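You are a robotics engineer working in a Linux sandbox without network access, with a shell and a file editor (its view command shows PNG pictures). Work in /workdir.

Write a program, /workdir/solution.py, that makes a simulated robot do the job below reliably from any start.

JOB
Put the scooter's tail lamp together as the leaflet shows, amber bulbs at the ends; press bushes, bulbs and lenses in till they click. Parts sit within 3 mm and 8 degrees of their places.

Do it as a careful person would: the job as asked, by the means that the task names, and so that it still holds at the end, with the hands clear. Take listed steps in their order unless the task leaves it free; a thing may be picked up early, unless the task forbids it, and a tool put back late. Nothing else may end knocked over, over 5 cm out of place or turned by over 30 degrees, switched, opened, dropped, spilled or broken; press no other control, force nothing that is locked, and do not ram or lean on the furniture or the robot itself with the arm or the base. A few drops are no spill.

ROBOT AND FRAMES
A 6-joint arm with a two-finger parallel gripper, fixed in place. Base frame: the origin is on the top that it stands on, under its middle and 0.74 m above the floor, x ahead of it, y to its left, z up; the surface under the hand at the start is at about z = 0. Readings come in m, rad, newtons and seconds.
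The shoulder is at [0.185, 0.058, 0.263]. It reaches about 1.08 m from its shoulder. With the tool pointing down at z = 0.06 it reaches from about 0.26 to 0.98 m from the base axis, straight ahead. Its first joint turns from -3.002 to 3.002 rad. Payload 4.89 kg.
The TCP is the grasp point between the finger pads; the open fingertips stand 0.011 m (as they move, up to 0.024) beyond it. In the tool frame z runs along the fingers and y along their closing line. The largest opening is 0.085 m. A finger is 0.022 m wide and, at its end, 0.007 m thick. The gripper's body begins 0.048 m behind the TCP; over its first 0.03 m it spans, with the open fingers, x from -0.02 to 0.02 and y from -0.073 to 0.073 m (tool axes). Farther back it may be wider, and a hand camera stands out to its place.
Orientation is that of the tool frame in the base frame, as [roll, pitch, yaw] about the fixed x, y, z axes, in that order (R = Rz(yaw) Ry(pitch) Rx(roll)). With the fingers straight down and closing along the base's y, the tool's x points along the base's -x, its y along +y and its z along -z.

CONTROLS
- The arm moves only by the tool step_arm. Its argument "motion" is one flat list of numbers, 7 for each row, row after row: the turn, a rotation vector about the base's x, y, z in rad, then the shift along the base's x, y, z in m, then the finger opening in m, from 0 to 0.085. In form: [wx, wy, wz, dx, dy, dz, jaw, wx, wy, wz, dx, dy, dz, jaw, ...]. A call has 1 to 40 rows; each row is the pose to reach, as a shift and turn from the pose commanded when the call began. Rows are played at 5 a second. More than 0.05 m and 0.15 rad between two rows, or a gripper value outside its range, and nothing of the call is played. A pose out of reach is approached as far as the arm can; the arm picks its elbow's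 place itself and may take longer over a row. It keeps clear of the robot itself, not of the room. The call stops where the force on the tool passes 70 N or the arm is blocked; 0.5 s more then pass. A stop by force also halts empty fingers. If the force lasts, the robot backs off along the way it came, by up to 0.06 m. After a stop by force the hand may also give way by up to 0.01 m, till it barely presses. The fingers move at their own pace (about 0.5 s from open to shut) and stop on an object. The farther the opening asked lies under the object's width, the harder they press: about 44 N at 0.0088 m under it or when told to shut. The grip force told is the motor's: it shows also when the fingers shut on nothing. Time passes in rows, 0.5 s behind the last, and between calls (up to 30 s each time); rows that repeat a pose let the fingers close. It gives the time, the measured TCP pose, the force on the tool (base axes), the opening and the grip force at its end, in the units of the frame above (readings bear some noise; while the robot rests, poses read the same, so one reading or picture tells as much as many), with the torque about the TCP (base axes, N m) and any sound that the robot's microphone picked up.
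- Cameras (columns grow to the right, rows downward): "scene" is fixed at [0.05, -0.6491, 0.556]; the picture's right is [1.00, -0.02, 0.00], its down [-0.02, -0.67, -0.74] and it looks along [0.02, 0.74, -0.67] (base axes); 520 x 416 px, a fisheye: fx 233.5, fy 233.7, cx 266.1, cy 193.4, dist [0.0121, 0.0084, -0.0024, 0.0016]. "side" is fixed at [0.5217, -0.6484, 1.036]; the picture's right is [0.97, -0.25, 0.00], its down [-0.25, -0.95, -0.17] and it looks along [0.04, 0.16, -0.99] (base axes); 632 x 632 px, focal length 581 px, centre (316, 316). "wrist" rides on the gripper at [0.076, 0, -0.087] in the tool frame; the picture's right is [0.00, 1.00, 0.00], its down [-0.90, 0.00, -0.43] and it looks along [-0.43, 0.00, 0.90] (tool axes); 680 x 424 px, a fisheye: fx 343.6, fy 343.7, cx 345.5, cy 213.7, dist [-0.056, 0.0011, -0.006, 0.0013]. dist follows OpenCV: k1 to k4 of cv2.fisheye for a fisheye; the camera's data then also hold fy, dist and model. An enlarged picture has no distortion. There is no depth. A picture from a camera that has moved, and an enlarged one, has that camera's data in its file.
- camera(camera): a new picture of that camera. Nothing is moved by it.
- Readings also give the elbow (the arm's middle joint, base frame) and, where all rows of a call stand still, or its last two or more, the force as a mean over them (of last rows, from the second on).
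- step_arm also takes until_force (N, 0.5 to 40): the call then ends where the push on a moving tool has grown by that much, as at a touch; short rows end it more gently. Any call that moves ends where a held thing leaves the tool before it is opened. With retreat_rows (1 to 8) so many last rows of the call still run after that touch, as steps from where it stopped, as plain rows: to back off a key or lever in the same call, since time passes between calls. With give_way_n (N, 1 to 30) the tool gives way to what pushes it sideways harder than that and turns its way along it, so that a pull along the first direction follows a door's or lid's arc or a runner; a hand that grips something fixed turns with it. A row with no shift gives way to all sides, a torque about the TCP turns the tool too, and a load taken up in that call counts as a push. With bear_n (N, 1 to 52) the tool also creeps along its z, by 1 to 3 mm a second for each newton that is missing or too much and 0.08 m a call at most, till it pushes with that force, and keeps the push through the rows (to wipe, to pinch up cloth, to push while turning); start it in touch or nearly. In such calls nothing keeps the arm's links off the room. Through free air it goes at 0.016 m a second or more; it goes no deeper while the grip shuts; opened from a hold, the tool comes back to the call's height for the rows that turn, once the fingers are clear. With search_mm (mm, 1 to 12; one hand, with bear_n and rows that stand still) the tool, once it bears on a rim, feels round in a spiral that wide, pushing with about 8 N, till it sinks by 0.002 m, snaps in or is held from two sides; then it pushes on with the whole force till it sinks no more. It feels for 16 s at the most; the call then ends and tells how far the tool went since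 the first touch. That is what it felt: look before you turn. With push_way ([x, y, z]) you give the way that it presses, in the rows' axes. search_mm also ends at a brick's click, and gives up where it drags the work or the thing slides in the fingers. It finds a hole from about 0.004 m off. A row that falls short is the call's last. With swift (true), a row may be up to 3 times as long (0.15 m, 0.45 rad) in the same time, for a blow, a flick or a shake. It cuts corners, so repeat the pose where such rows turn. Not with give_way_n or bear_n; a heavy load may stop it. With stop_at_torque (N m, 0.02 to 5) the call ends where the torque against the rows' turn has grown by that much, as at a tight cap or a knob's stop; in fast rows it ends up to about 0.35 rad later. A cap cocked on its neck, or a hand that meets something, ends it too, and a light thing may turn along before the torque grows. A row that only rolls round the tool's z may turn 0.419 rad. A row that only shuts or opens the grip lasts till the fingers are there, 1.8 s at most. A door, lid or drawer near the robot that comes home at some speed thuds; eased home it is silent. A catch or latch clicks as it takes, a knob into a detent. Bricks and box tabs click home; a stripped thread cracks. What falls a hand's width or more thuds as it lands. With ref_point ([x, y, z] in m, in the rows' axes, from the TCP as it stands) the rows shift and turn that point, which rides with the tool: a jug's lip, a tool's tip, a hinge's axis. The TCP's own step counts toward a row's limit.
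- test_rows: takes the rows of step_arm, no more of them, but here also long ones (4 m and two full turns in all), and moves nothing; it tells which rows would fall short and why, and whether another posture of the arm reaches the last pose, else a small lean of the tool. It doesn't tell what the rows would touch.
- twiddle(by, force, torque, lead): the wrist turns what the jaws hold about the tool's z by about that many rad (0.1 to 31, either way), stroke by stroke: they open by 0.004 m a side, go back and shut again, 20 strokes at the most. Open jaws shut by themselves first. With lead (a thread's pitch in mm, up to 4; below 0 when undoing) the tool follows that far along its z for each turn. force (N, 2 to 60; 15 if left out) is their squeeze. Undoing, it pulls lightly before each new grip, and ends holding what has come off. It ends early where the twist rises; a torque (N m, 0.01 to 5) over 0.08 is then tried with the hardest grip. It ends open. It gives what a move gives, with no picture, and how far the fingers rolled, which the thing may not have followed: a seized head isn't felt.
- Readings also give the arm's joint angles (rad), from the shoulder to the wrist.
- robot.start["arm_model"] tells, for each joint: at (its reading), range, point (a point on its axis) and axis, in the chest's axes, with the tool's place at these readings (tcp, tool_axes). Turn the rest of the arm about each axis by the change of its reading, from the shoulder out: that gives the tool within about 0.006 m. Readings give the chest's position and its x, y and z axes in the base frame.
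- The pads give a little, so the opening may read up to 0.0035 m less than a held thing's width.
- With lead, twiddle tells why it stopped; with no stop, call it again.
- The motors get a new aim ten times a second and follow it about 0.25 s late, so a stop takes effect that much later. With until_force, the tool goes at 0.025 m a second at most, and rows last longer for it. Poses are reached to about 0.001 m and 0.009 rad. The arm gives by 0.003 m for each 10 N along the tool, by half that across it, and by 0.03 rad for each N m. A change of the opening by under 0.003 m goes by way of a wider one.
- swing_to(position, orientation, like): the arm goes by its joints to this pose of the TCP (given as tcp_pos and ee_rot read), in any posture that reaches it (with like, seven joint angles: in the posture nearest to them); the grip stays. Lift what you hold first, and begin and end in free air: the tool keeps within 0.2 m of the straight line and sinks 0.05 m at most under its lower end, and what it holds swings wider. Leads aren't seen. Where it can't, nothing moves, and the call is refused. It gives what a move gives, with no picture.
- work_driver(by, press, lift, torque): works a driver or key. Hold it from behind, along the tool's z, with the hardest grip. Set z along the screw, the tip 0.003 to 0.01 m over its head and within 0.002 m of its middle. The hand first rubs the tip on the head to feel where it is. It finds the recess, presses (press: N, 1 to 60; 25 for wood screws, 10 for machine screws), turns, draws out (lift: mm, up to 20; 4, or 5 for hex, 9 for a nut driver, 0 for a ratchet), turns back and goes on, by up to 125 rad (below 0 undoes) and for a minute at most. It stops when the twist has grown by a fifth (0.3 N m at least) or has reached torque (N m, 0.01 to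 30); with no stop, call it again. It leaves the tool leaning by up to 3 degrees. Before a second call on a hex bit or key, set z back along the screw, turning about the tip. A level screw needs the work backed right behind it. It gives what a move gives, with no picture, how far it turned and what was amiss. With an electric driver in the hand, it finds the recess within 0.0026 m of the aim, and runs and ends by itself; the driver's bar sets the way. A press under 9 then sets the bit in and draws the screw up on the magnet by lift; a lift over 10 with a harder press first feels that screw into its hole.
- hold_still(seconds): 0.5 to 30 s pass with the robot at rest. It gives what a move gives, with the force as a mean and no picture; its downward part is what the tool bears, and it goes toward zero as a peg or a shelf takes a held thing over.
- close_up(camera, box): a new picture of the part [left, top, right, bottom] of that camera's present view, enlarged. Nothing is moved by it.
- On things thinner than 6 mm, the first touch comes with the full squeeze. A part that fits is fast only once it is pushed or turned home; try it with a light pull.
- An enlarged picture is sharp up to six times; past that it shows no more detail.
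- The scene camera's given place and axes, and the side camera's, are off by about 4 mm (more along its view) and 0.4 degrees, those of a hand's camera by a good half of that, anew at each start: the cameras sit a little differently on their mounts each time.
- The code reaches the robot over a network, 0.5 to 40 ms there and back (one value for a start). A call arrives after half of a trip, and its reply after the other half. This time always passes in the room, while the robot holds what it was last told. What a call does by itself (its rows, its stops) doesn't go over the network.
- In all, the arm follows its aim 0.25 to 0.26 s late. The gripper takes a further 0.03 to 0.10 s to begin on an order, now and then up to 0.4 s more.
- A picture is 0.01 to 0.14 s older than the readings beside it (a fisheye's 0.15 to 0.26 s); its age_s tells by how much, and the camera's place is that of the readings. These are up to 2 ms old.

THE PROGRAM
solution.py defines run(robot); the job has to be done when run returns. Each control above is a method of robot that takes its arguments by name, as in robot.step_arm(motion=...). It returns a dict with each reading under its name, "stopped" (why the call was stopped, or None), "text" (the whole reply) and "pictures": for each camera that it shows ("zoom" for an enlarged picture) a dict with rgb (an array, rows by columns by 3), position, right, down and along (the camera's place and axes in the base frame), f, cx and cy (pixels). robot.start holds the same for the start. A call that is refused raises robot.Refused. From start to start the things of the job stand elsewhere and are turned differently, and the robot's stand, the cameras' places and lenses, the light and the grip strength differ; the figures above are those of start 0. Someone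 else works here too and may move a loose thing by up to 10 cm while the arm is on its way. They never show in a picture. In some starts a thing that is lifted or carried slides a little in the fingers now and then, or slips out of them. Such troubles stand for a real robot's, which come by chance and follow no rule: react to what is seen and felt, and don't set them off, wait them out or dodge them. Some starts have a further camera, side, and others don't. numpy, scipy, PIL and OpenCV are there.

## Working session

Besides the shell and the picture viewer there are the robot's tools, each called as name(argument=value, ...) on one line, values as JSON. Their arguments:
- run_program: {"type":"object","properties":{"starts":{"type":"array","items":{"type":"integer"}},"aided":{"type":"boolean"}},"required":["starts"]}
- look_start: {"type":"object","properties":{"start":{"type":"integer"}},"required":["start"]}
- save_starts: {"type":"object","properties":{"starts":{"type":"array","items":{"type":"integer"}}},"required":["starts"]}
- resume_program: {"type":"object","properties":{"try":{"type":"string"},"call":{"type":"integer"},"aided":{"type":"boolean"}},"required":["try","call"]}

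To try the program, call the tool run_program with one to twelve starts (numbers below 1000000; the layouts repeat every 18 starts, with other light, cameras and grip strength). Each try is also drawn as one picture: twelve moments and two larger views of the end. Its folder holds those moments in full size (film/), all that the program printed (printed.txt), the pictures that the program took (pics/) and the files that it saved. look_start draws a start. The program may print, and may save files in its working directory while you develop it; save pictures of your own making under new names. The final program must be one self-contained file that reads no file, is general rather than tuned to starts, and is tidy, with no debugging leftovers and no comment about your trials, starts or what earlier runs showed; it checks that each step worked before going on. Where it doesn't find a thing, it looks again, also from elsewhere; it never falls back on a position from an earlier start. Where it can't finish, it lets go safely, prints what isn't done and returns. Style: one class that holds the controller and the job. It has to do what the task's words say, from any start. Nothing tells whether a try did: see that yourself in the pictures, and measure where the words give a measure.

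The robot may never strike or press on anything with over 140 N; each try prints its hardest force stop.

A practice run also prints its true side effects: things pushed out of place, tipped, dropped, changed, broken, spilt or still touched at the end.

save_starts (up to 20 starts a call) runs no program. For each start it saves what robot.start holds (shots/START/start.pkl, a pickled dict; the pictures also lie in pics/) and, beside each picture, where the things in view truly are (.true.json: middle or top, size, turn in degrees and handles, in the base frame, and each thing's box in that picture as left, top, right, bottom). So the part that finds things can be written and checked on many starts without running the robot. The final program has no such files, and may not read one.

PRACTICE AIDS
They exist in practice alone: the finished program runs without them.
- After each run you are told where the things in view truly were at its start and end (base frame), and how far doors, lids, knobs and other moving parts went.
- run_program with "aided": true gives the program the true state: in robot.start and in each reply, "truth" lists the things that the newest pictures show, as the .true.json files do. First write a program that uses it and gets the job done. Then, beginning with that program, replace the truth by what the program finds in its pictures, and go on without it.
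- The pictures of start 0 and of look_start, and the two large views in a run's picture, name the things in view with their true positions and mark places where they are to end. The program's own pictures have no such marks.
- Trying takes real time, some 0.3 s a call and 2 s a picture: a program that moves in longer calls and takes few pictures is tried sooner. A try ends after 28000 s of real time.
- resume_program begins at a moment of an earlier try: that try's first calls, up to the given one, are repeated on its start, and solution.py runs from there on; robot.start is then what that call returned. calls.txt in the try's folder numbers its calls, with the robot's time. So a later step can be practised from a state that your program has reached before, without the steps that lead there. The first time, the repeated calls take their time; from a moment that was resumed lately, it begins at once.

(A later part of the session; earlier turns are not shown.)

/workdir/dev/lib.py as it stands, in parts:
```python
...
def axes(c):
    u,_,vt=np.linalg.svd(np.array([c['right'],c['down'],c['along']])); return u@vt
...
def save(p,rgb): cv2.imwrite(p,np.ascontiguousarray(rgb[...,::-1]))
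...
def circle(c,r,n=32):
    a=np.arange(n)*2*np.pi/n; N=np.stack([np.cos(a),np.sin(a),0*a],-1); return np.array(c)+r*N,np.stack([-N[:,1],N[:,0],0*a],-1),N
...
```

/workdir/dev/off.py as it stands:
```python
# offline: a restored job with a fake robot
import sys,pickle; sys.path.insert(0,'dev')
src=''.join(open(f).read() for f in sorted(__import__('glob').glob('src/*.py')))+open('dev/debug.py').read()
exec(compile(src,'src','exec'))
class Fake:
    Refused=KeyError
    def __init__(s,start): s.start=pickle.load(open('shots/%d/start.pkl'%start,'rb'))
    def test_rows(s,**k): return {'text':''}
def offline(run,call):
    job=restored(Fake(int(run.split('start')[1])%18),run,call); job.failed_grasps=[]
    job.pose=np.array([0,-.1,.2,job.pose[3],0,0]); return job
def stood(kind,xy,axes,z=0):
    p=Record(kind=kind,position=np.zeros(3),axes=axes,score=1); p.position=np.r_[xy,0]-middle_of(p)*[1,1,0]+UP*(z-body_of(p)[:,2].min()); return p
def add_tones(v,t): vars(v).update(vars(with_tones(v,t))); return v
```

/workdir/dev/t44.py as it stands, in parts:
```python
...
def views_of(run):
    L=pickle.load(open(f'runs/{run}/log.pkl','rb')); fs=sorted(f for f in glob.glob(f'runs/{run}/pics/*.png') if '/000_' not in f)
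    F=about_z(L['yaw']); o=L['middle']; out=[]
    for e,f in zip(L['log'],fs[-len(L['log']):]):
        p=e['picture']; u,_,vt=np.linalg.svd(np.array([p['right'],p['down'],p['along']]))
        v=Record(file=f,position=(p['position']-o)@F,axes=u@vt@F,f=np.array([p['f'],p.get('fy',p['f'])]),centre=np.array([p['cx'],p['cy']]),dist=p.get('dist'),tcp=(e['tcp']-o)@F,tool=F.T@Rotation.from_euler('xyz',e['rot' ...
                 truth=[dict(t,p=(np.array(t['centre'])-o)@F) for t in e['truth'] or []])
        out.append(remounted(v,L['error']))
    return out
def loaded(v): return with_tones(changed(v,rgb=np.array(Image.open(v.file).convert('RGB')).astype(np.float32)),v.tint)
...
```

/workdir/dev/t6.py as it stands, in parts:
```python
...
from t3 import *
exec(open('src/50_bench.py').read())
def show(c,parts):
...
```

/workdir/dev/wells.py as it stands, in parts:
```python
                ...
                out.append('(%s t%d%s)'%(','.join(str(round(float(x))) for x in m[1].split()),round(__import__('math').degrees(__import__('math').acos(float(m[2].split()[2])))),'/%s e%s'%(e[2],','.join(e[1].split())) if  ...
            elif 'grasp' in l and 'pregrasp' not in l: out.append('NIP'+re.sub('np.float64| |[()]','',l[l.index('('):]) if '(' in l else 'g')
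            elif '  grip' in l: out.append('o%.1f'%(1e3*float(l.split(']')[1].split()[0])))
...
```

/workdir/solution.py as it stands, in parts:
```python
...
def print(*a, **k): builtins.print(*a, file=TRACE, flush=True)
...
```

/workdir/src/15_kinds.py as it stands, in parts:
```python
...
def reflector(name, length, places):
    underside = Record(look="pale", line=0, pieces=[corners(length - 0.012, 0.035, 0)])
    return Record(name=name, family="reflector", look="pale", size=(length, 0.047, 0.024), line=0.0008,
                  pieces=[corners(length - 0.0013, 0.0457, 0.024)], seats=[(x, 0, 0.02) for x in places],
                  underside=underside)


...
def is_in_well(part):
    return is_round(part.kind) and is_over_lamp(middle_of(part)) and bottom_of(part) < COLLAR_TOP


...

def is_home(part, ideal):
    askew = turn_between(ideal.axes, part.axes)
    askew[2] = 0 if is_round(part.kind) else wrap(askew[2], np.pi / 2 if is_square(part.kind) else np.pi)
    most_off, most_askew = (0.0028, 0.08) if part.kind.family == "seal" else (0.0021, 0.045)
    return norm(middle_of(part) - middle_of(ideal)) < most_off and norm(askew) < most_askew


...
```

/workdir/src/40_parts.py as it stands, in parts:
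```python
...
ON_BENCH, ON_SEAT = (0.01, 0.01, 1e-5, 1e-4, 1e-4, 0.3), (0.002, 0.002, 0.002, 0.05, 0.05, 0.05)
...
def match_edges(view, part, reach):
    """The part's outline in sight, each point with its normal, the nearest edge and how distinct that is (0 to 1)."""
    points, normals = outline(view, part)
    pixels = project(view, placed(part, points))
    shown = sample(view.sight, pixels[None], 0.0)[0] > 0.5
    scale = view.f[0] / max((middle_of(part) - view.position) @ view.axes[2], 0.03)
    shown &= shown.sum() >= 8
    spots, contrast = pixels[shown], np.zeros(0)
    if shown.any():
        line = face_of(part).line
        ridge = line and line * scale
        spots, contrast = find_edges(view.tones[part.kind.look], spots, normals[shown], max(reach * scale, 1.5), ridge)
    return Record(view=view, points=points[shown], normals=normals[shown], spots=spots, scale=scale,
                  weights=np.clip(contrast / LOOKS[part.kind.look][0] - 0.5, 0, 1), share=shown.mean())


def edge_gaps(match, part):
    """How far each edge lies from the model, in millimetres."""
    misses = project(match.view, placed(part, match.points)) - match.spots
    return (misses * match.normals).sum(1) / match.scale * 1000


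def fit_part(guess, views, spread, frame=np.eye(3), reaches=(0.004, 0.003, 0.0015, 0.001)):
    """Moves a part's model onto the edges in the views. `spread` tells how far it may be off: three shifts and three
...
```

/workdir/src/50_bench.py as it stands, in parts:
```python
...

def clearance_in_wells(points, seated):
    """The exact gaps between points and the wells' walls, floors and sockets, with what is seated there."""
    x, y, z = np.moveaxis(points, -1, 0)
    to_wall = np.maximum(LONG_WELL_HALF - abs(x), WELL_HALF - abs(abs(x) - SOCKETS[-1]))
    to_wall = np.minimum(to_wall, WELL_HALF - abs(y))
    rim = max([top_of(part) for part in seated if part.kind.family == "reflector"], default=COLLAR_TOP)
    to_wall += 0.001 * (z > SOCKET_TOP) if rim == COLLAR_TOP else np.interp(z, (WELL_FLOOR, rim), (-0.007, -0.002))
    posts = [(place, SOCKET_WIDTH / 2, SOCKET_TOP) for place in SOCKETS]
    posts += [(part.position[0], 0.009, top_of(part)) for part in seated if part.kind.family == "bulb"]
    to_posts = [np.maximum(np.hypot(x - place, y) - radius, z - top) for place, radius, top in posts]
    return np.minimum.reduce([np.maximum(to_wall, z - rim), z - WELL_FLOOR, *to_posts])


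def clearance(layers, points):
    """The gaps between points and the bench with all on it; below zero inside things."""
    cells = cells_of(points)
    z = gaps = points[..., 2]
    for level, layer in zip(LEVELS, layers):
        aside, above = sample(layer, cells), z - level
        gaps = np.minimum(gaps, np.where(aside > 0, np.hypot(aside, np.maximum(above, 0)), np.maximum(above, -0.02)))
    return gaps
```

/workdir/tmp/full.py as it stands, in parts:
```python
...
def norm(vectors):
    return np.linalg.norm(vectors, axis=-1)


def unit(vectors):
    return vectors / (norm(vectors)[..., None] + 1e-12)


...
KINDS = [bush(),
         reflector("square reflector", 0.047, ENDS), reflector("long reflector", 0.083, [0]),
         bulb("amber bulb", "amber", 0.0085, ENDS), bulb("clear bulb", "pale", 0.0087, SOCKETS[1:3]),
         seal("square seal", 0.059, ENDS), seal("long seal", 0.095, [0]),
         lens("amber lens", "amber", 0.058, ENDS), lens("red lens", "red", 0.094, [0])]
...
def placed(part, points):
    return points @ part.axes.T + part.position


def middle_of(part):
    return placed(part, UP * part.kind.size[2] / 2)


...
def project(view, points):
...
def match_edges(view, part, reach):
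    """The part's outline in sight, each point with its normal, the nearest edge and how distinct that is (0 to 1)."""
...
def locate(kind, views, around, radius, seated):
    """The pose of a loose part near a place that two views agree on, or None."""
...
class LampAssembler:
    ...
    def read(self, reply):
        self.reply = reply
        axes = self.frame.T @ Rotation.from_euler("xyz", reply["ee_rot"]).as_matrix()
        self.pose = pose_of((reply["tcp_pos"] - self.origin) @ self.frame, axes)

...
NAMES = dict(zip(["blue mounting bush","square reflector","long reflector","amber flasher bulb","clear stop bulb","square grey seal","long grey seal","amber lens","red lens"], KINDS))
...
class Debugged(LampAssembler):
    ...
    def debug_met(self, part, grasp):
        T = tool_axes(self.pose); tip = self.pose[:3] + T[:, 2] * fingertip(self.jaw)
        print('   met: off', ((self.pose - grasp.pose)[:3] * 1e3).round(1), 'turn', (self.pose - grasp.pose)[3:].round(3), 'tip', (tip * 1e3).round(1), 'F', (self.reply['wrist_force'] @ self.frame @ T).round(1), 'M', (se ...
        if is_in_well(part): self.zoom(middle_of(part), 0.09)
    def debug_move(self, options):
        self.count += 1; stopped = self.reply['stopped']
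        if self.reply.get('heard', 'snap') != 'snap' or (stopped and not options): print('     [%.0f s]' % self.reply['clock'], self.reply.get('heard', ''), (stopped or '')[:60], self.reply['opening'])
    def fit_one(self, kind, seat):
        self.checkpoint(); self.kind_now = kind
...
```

```bash
cd /workdir; cat > dev/t45.py <<'E'
import sys; sys.path.insert(0,'dev')
exec(open('dev/t44.py').read().split("if __name__")[0])
import re,time
def cases(runs):
    seen=[]
    for run in runs:
        V=views_of(run); T=open(f'runs/{run}/trace.txt').read()
        for m in re.finditer(r'examined (?:NONE )?\[(\d+), (\d+)\]',T):
            a,b=V[int(m[1])],V[int(m[2])]
            for t in a.truth:
                if NAMES.get(t['name']) is KIND and abs(t['p'][0])<.106 and abs(t['p'][1])<.025:
                    px=[project(v,t['p']) for v in (a,b)]
                    if all((abs(p-340)<280).all() for p in px) and not any(r==run and norm(p-t['p'])<.0015 and abs(tl-t['tilt'])<5 and n==(a.f[0]>1200) for r,p,tl,n in seen):
                        seen.append((run,t['p'],t['tilt'],a.f[0]>1200)); yield run,a,b,t
KIND=KINDS[0]
if __name__=='__main__':
    runs=[d[5:] for d in sorted(glob.glob('runs/05[34]_*'))]; E=[]; bad=[]; t0=time.time()
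    for run,a,b,t in cases(runs):
        vs=[loaded(a),loaded(b)]; p=locate(KIND,vs,t['p'],0.012,[])
        if p is None: print(run,a.file[-12:-9],b.file[-12:-9],(t['p']*1e3).round(),t['tilt'],'NONE'); bad.append((a,b,t,None)); continue
        e=(middle_of(p)-t['p'])*1e3; dt=np.degrees(np.arccos(p.axes[2,2].clip(-1,1)))-t['tilt']; E.append(np.r_[e,dt])
        if norm(e)>1.6 or abs(dt)>8: print(run,a.file[-12:-9],b.file[-12:-9],(t['p']*1e3).round(),t['tilt'],e.round(1),round(dt),np.round(p.scores,2)); bad.append((a,b,t,p))
    print(len(E),'found',len(bad),'bad; rms',np.sqrt(np.mean(np.square(E),0)).round(2),'mean',np.mean(E,0).round(2),'%.0fs'%(time.time()-t0))
    ims=[]
    for a,b,t,p in bad[:12]:
        for v in (a,b):
            v=loaded(v); c=project(v,t['p']); r=v.f[0]/norm(v.position-t['p'])*.018; k=125/r
            M=np.array([[k,0,125-k*c[0]],[0,k,125-k*c[1]]]); im=cv2.warpAffine((255*(v.rgb/255)**.7).astype(np.uint8),M,(250,250),flags=cv2.INTER_CUBIC)
            if p:
                m=match_edges(v,p,.001)
                for q,w in zip(project(v,placed(p,m.points)),m.weights): cv2.circle(im,tuple(np.int32((q-.5)*k+M[:,2])),1,(255,int(255*w),0),-1)
            ims.append(im)
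    ims+=[np.zeros((250,250,3),np.uint8)]*(-len(ims)%6)
    if ims: Image.fromarray(np.vstack([np.hstack(ims[i:i+6]) for i in range(0,len(ims),6)])).save('tmp/v.png')
E
OMP_NUM_THREADS=1 python3 dev/t45.py | sed 's/np.float64//g'
```

```text
053_start0 122 126 [ 2. 11. 29.] 180 NONE
053_start0 157 161 [-95.   7.  28.] 61 NONE
Traceback (most recent call last):
  File "/workdir/dev/t45.py", line 18, in <module>
    for run,a,b,t in cases(runs):
                     ~~~~~^^^^^^
  File "/workdir/dev/t45.py", line 9, in cases
    a,b=V[int(m[1])],V[int(m[2])]
                     ~^^^^^^^^^^^
IndexError: list index out of range
```

View /workdir/tmp/v.png

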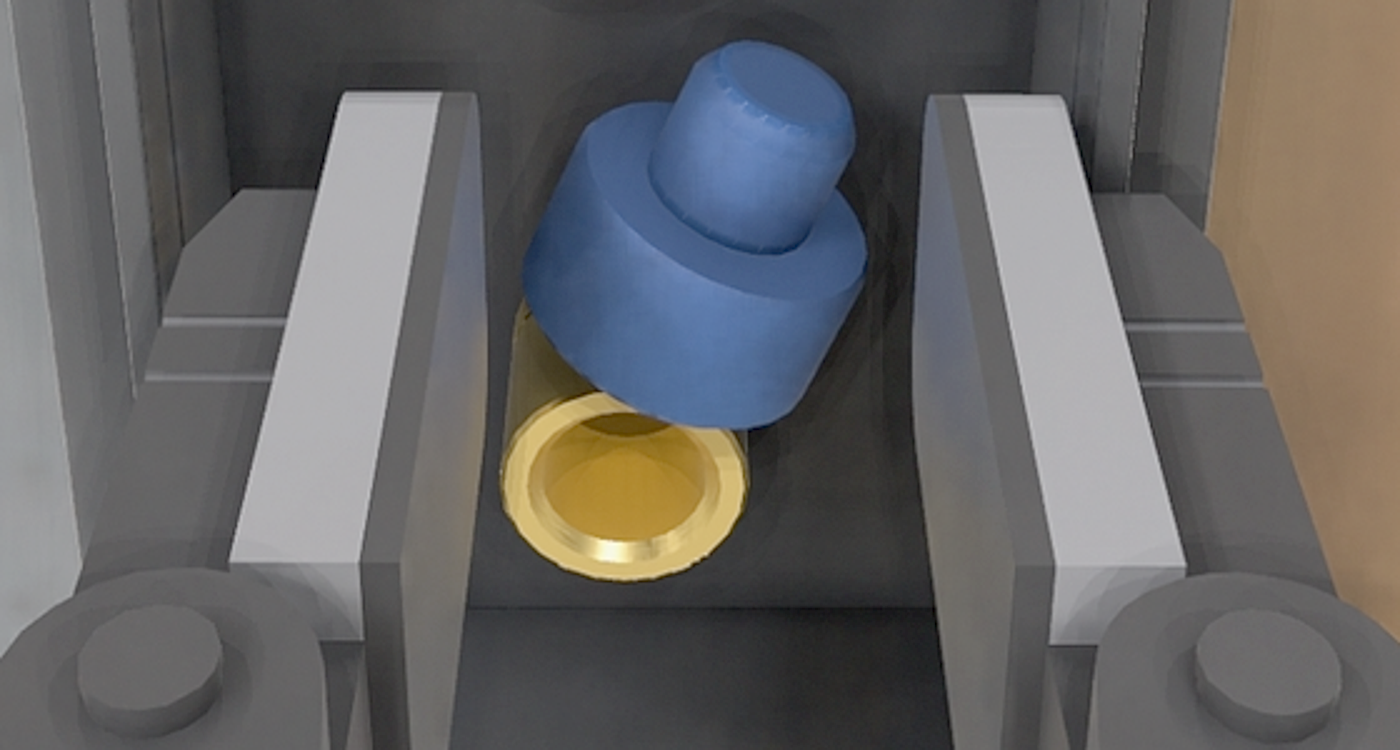

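```bash
cd /workdir; sed -i "s/for e,f in zip(L\['log'\],fs\[-len(L\['log'\]):\]):/for e,f in zip(L['log'],([''] + fs)[-len(L['log']):]):/" dev/t44.py; OMP_NUM_THREADS=1 python3 dev/t45.py | sed 's/np.float64//g'
```

```text
053_start0 154 157 [-95.   7.  28.] 61 NONE
053_start1 116 119 [-86.   4.  43.] 0 [0.3 0.6 2.1] 0 [0.82 0.9 ]
053_start2 171 174 [88. 12. 29.] 90 NONE
053_start4 120 123 [33.  2. 34.] 7 [0.4 1.  1.8] -7 [0.74 0.8 ]
053_start5 156 159 [-33. -15.  29.] 3 NONE
053_start6 117 120 [ 9. 14. 29.] 62 NONE
053_start7 122 125 [ 30. -14.  29.] 180 NONE
054_start0 182 185 [-91.  14.  29.] 90 [-0.5 -0.1 -0.2] -12 [0.88 0.68]
054_start0 201 205 [-91.  14.  29.] 90 [-0.5 -0.  -0.1] -10 [0.93 0.74]
054_start0 363 366 [33. -9. 28.] 61 NONE
054_start0 399 402 [33. -9. 28.] 61 NONE
054_start0 438 441 [35. -7. 28.] 59 NONE
054_start0 539 542 [ 31. -11.  29.] 90 NONE
054_start0 587 590 [92. 12. 29.] 90 [ 0.2 -0.1  1.1] 9 [0.82 0.89]
054_start1 322 325 [-73. -14.  29.] 44 NONE
054_start1 531 534 [-95.  10.  28.] 61 [ 22.5 -24.    1.9] -15 [0.75 0.68]
054_start1 551 554 [-95.  10.  28.] 61 [1.1 0.3 1.2] -6 [0.9  0.76]
054_start2 134 137 [-34.  15.  28.] 61 NONE
054_start2 196 200 [ 69. -12.  29.] 90 NONE
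054_start2 236 239 [ 69. -11.  29.] 90 NONE
054_start2 664 667 [ 69. -12.  29.] 78 [-0.3  0.6  1.7] 24 [0.7  0.73]
054_start2 680 683 [ 69. -12.  29.] 78 NONE
054_start4 427 430 [-4. -2. 30.] 0 [-0.5  0.2  1.9] 0 [0.87 0.83]
054_start5 127 130 [ 13. -14.  29.] 180 NONE
054_start5 178 181 [ -4. -10.  29.] 90 NONE
054_start5 178 181 [ 15. -15.  29.] 180 NONE
31 found 26 bad; rms [4.07 4.34 0.94 6.61] mean [ 0.7  -0.59  0.34 -0.97] 61s
```

View /workdir/tmp/v.png

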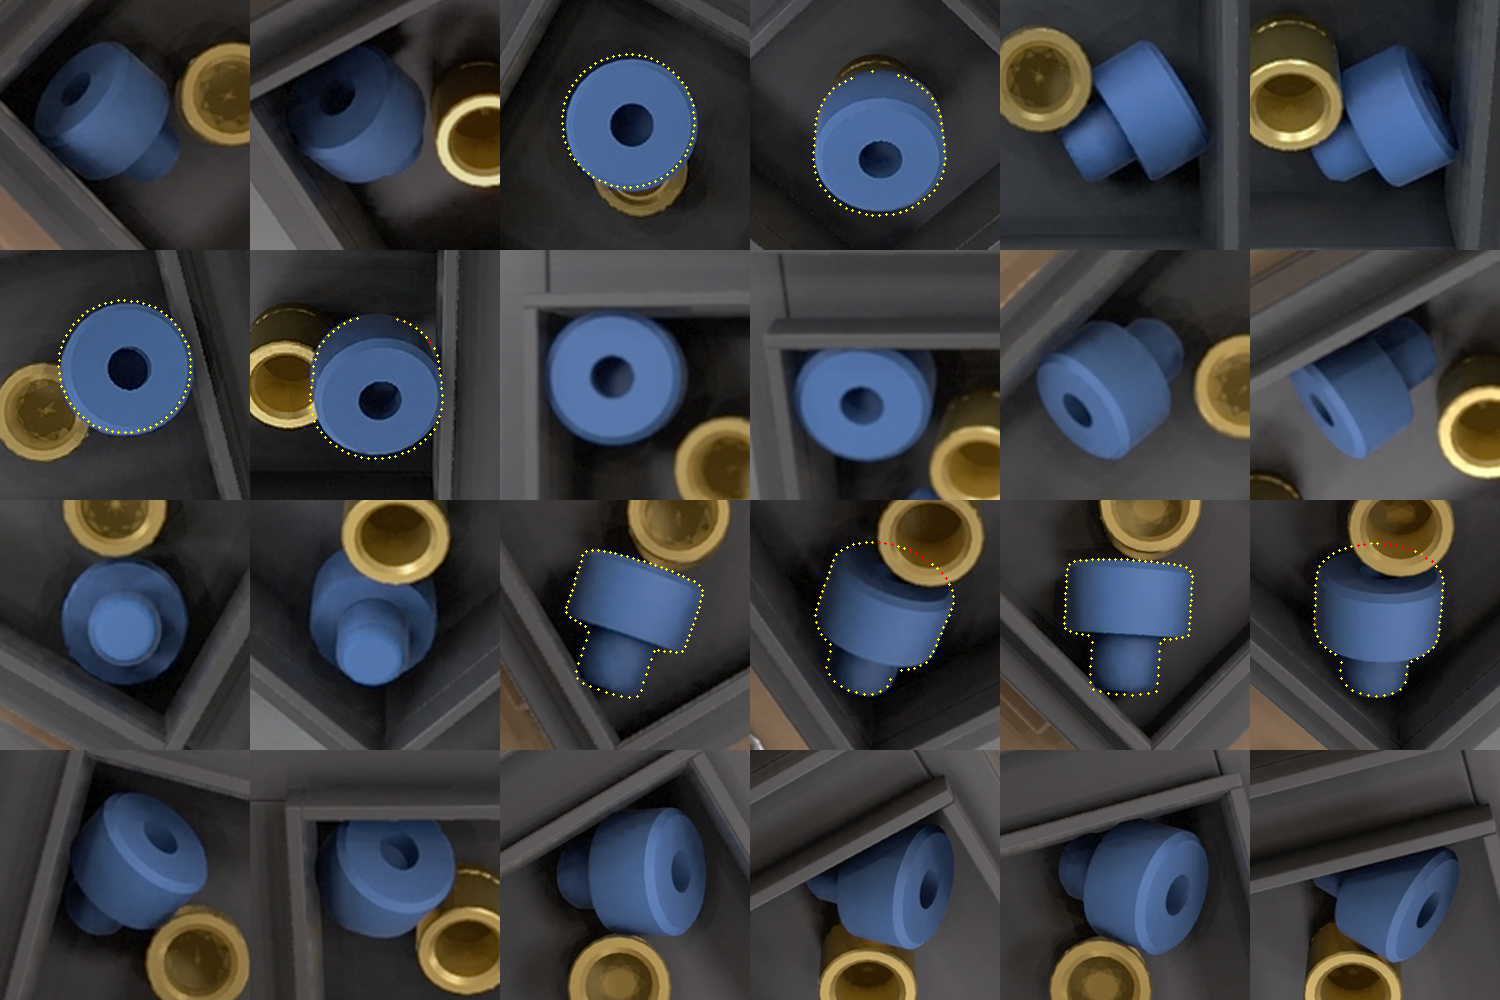

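```bash
cd /workdir; python3 - <<'E'
def sub(f,a,b,n=1):
    s=open(f).read(); assert s.count(a)==n,(f,a,s.count(a)); open(f,'w').write(s.replace(a,b))
s=open('src/50_bench.py').read()
i,j=s.index('def clearance_in_wells'),s.index('def clearance(layers')
fn=s[i:j]; open('src/50_bench.py','w').write(s[:i]+s[j:])
sub('src/15_kinds.py','def is_home(part, ideal):',fn.replace('points, seated)','points, seated=())')+'def is_home(part, ideal):')
sub('src/40_parts.py','''    shown &= shown.sum() >= 8
''','''    if is_in_well(part):
        rays = unit(view.position - placed(part, points)) * np.arange(0.002, 0.026, 0.002)[:, None, None]
        shown &= clearance_in_wells(placed(part, points) + rays).min(0) > 0.0003
    shown &= shown.sum() >= 8
''')
E
cat > dev/t46.py <<'E'
import sys; sys.path.insert(0,'dev')
exec(open('dev/t45.py').read().split("if __name__")[0])
R={}
for run in [d[5:] for d in sorted(glob.glob('runs/05[34]_*'))]:
    V=views_of(run); T=open(f'runs/{run}/trace.txt').read()
    for m in list(re.finditer(r'examined \[(\d+), (\d+)\] \[(.*?)\] z \[(.*?)\]',T))[:5]:
        mid=np.array(m[3].split(),float)/1e3; z=unit(np.array(m[4].split(),float)); y=unit(np.cross(z,[.3,.5,.1]))
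        p=Record(kind=KIND,position=mid-z*.009,axes=np.stack([np.cross(y,z),y,z],-1))
        for v in (loaded(V[int(m[1])]),):
            p=fit_part(p,[v],ON_BENCH); mt=match_edges(v,p,.001); g=edge_gaps(mt,p); P=mt.points; r=np.hypot(P[:,0],P[:,1]); ok=mt.weights>.5
            for name,sel in (('head side',(r>.008)&(P[:,2]>.0095)&(P[:,2]<.0165)),('stem side',(r<.005)&(P[:,2]>.001)&(P[:,2]<.008)),('head top',(P[:,2]>.017)),('stem tip',P[:,2]<.0005),('underside',(r>.005)&(P[:,2]<.009))):
                if (sel&ok).sum()>2: R.setdefault((bool(is_in_well(p)),abs(z[2])>.9,name),[]).append(np.median(g[sel&ok]))
for k in sorted(R): print(k,len(R[k]),np.round([np.mean(R[k]),np.std(R[k])],2))
E
OMP_NUM_THREADS=1 python3 dev/t46.py | sed 's/np.True_/T/g;s/np.False_/F/g' & OMP_NUM_THREADS=1 python3 dev/t45.py | sed 's/np.float64//g'; wait
```

```text
053_start0 154 157 [-95.   7.  28.] 61 [-0.6  0.7  1.2] -9 [0.93 0.69]
053_start1 116 119 [-86.   4.  43.] 0 [0.3 0.6 2.1] 0 [0.82 0.9 ]
053_start2 171 174 [88. 12. 29.] 90 NONE
053_start4 120 123 [33.  2. 34.] 7 [0.4 1.  1.8] -7 [0.74 0.8 ]
054_start0 182 185 [-91.  14.  29.] 90 [-0.4 -0.2 -0.2] -13 [0.9  0.77]
054_start0 363 366 [33. -9. 28.] 61 [-0.3  0.1  1.3] -8 [0.88 0.78]
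054_start0 539 542 [ 31. -11.  29.] 90 NONE
054_start1 322 325 [-73. -14.  29.] 44 [0.9 0.6 1.2] -9 [0.9  0.84]
054_start1 365 368 [-73. -14.  29.] 44 [-19.3  25.7  -0.3] 18 [0.85 0.82]
054_start1 531 534 [-95.  10.  28.] 61 [1.5 0.4 0.7] 1 [0.81 0.79]
054_start2 196 200 [ 69. -12.  29.] 90 NONE
054_start2 236 239 [ 69. -11.  29.] 90 [-0.5  0.   0.1] -10 [0.88 0.75]
054_start2 664 667 [ 69. -12.  29.] 78 [-0.1  0.6  1.7] 24 [0.74 0.77]
054_start4 427 430 [-4. -2. 30.] 0 [ 0.8  0.6 -0. ] 10 [0.88 0.84]
054_start5 178 181 [ -4. -10.  29.] 90 NONE
054_start5 178 181 [ 15. -15.  29.] 180 NONE
43 found 16 bad; rms [3.   3.94 0.73 6.3 ] mean [-0.46  0.75  0.21 -0.46] 34s
Traceback (most recent call last):
  File "/workdir/dev/t46.py", line 2, in <module>
    exec(open('dev/t45.py').read().split("if __name__")[0])
    ~~~~^^^^^^^^^^^^^^^^^^^^^^^^^^^^^^^^^^^^^^^^^^^^^^^^^^^
  File "<string>", line 2
    exec(open('dev/t44.py').read().split("
                                         ^
SyntaxError: unterminated string literal (detected at line 2)
```

```bash
cd /workdir && ls && wc -l src/*.py && cat dev/build.sh && diff -r src tmp/src_1200 | head -400
```

```text
dev
pics
runs
shots
solution.py
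src
start0
tmp
   25 src/00_head.py
  134 src/10_geometry.py
  254 src/15_kinds.py
   69 src/20_camera.py
   98 src/30_lamp.py
  305 src/40_parts.py
   96 src/50_bench.py
  841 src/60_job.py
 1822 total
#!/bin/bash
# dev/build.sh final | debug [extra file]
cd /workdir
if [ "$1" = final ]; then cat src/*.py | grep -v '#D$' > solution.py
else
  cat src/*.py dev/debug.py $2 > tmp/full.py
  # debug output goes to a file, so that the tool's reply stays short
  sed -e 's/^import itertools$/import itertools, builtins\nTRACE = open("trace.txt", "w")\ndef print(*a, **k): builtins.print(*a, file=TRACE, flush=True)/' -e "s/file=__import__('sys').stdout/file=TRACE/" tmp/full.py > solution.py
fi
python3 -c "import ast;ast.parse(open('solution.py').read())"; wc -l solution.py
diff -r src/00_head.py tmp/src_1200/00_head.py
20c20
< COLLAR_TOP, WELL_FLOOR, WELL_HALF, LONG_WELL_HALF = 0.04, 0.02, 0.024, 0.042
---
> COLLAR_TOP = 0.04
diff -r src/15_kinds.py tmp/src_1200/15_kinds.py
137,158d136
< def is_in_well(part):
<     return is_round(part.kind) and is_over_lamp(middle_of(part)) and bottom_of(part) < COLLAR_TOP
< 
< 
< def height_of(part):
<     """How far a part's lowest point is over the bench, or over the floor of the well that it has fallen into."""
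<     return bottom_of(part) - WELL_FLOOR * is_in_well(part)
< 
< 
< def clearance_in_wells(points, seated=()):
<     """The exact gaps between points and the wells' walls, floors and sockets, with what is seated there."""
<     x, y, z = np.moveaxis(points, -1, 0)
<     to_wall = np.maximum(LONG_WELL_HALF - abs(x), WELL_HALF - abs(abs(x) - SOCKETS[-1]))
<     to_wall = np.minimum(to_wall, WELL_HALF - abs(y))
<     rim = max([top_of(part) for part in seated if part.kind.family == "reflector"], default=COLLAR_TOP)
<     to_wall += 0.001 * (z > SOCKET_TOP) if rim == COLLAR_TOP else np.interp(z, (WELL_FLOOR, rim), (-0.007, -0.002))
<     posts = [(place, SOCKET_WIDTH / 2, SOCKET_TOP) for place in SOCKETS]
<     posts += [(part.position[0], 0.009, top_of(part)) for part in seated if part.kind.family == "bulb"]
<     to_posts = [np.maximum(np.hypot(x - place, y) - radius, z - top) for place, radius, top in posts]
<     return np.minimum.reduce([np.maximum(to_wall, z - rim), z - WELL_FLOOR, *to_posts])
< 
< 
203,222d180
< 
< 
< def nips_on(part, axes):
<     """The ways to nip a round part with as little as the corners of the pads, for one orientation of the tool.
<     Gives the places between the fingertips, the widths that are caught, and how unsure the holds are."""
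<     rings = [piece.reshape(-1, 24, 3) for piece in part.kind.pieces]
<     skin = np.concatenate([np.linspace(a, b, 7) for piece in rings for a, b in zip(piece, piece[1:])]).reshape(-1, 3)
<     x, y, z = ((placed(part, skin) - middle_of(part)) @ axes).T
<     aside, depth = np.mgrid[-24:25, -16:9].reshape(2, -1, 1) / 1000
<     overlap = np.minimum(0.011 - abs(x - aside), depth - z)
<     reach, inner, innermost = (np.array([np.where(overlap > margin, side * y, -1).max(1) for side in (1, -1)])
<                                for margin in (0, 0.002, 0.0035))
<     contacts = [(overlap > 0) & (side * y > far[:, None] - 0.0005) for side, far in zip((1, -1), reach)]
<     first, second = (touch @ np.column_stack([x, z]) / (touch.sum(1)[:, None] + 1e-9) for touch in contacts)
<     spans = reach.sum(0)
<     slope, skew = (reach - inner).max(0) / 0.002, norm(first - second) / spans.clip(0.001)
<     doubt = slope + 2 * skew + np.minimum((reach - innermost).max(0) / 0.007, 0.8)
<     tips = middle_of(part) + np.column_stack([aside, (reach[0] - reach[1]) / 2, depth]) @ axes.T
<     holding = (spans > 0.006) & (slope < 0.8) & (skew < 0.45)
<     return tips[holding], spans[holding], doubt[holding]
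diff -r src/40_parts.py tmp/src_1200/40_parts.py
69,71d68
<     if is_in_well(part):
<         rays = unit(view.position - placed(part, points)) * np.arange(0.002, 0.026, 0.002)[:, None, None]
<         shown &= clearance_in_wells(placed(part, points) + rays).min(0) > 0.0003
270c267
<         if part.score > least and height_of(part) > -0.003 and not is_among(part, seated):
---
>         if part.score > least and bottom_of(part) > -0.003 and not is_among(part, seated):
280,281c277,278
<         if part and height_of(part) < (0.0025 if is_upright(part) or is_in_well(part) else 0.005):
<             return fit_part(moved(part, np.r_[0, 0, -height_of(part), 0, 0, 0]), views, ON_BENCH)
---
>         if part and bottom_of(part) < (0.0025 if is_upright(part) else 0.005):
>             return fit_part(moved(part, np.r_[0, 0, -bottom_of(part), 0, 0, 0]), views, ON_BENCH)
diff -r src/60_job.py tmp/src_1200/60_job.py
24c24
<         self.jaw, self.held, self.span, self.squeeze, self.clicks = WIDEST, None, None, None, 0
---
>         self.jaw, self.held, self.span, self.clicks = WIDEST, None, None, 0
65c65
<     def room(self, poses, opening, held=None, spare=1.0, with_tips=True):
---
>     def room(self, poses, opening, held=None, spare=1.0):
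68d67
<         balls = balls[with_tips | (balls[:, 2] < 0)]
429,431d427
<     def retry_cost(self, poses):
<         return sum(3 * (norm(wrap(poses - failed) * [8, 8, 8, 1, 1, 1]) < 0.3) for failed in self.failed_grasps)
< 
447c443,445
<         cost += 150 * abs(offset) + 200 * (handling.depth - depth) + self.retry_cost(poses)
---
>         cost += 150 * abs(offset) + 200 * (handling.depth - depth)
>         for failed in self.failed_grasps:
>             cost += 3 * (norm(wrap(poses - failed) * [8, 8, 8, 1, 1, 1]) < 0.3)
454c452
<             found += [Record(pose=poses[i], span=span, opening=span + spare, squeeze=handling.squeeze, cost=costs[i])
---
>             found += [Record(pose=poses[i], span=span, opening=span + spare, cost=costs[i])
458,485d455
<     def nips(self, part):
<         """The ways to nip a part that has fallen into a well: for each orientation of the hand, the surest one."""
<         pad = np.array([[x, y, -back] for x in np.linspace(-0.011, 0.011, 7) for y in (0, 0.007)
<                         for back in (0, 0.005, 0.01, 0.016, 0.024)])
<         found = []
<         for heading, lean in itertools.product(np.arange(24) * np.pi / 24, (0, 0.25, -0.25, 0.5, -0.5, 0.75, -0.75)):
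<             axes = tool_axes(np.array([0, 0, 0, heading, lean, 0]))
<             tips, spans, doubt = nips_on(part, axes)
< 
<             def gaps(spare):
<                 finger = pad + (spans[:, None, None] + spare) * [0, 0.5, 0]
<                 points = tips[:, None] + np.hstack([finger, finger * [1, -1, 1]]) @ axes.T
<                 return clearance_in_wells(points, self.seated).min(1)
< 
<             for spare, extra in ((0.004, 0), (0.002, 0.5)) if len(tips) else ():
<                 least = np.minimum(gaps(spare), gaps(-0.001))
<                 costs = doubt + extra + 0.3 * abs(lean) + np.interp(least, (-0.002, 0, 0.001, 0.003), (8, 2, 0.7, 0))
<                 i = costs.argmin()
<                 found += [Record(pose=np.r_[tips[i] - fingertip(spans[i]) * axes[:, 2], *way, 0], span=spans[i],
<                                  opening=spans[i] + spare, squeeze=0.0035, cost=costs[i],
<                                  note=(round(least[i] * 1e3, 1), round(doubt[i], 2), round(tips[i][2] * 1e3, 1)),  #D
<                                  )
<                           for way in ((heading, lean), (heading + np.pi, -lean)) if least[i] > -0.001]
<         poses = np.reshape([nip.pose for nip in found], (-1, 6))
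<         for nip, more in zip(found, 0.1 * self.wrist_turn(poses) + self.retry_cost(poses) / 3):
<             nip.cost += more
<         return list(itertools.compress(found, self.room(poses, 0.025, with_tips=False) > 0.002))
< 
500d469
<             grasps += self.nips(part) if leans is LEANS and is_in_well(part) else []
512c481
<         give = 0.001 if felt_to_leave else min(self.squeeze - 0.0012, 0.004)
---
>         give = 0.001 if felt_to_leave else min(HANDLING[self.held.kind.family].squeeze - 0.0012, 0.004)
520c489
<         kind, self.span, self.squeeze, partly = part.kind, grasp.span, grasp.squeeze, grasp.span != part.kind.size[1]
---
>         kind, self.span, by_rim = part.kind, grasp.span, grasp.span < part.kind.size[1]
533d501
<             self.debug_met(part, grasp)  #D
543c511
<             if middle_of(part)[2] < 0.0035 or partly:
---
>             if middle_of(part)[2] < 0.0035 or by_rim:
545c513
<         self.set_jaw(self.span - self.squeeze)
---
>         self.set_jaw(self.span - HANDLING[kind.family].squeeze)
549c517
<         self.held = seen_from(self.pose, part) if partly else pinched(seen_from(self.pose, part))
---
>         self.held = seen_from(self.pose, part) if by_rim else pinched(seen_from(self.pose, part))
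553c521
<         self.rise(0.026 if is_in_well(part) else 0.012)
---
>         self.rise(0.012)
801c769
<                 print("  grasp", "RIM" if grasp.span < 0.01 else "", grasp.pose.round(3), round(grasp.opening, 3), round(grasp.cost, 2), vars(grasp).get("note", ""))  #D
---
>                 print("  grasp", "RIM" if grasp.span < 0.01 else "", grasp.pose.round(3), round(grasp.opening, 3), round(grasp.cost, 2))  #D
```

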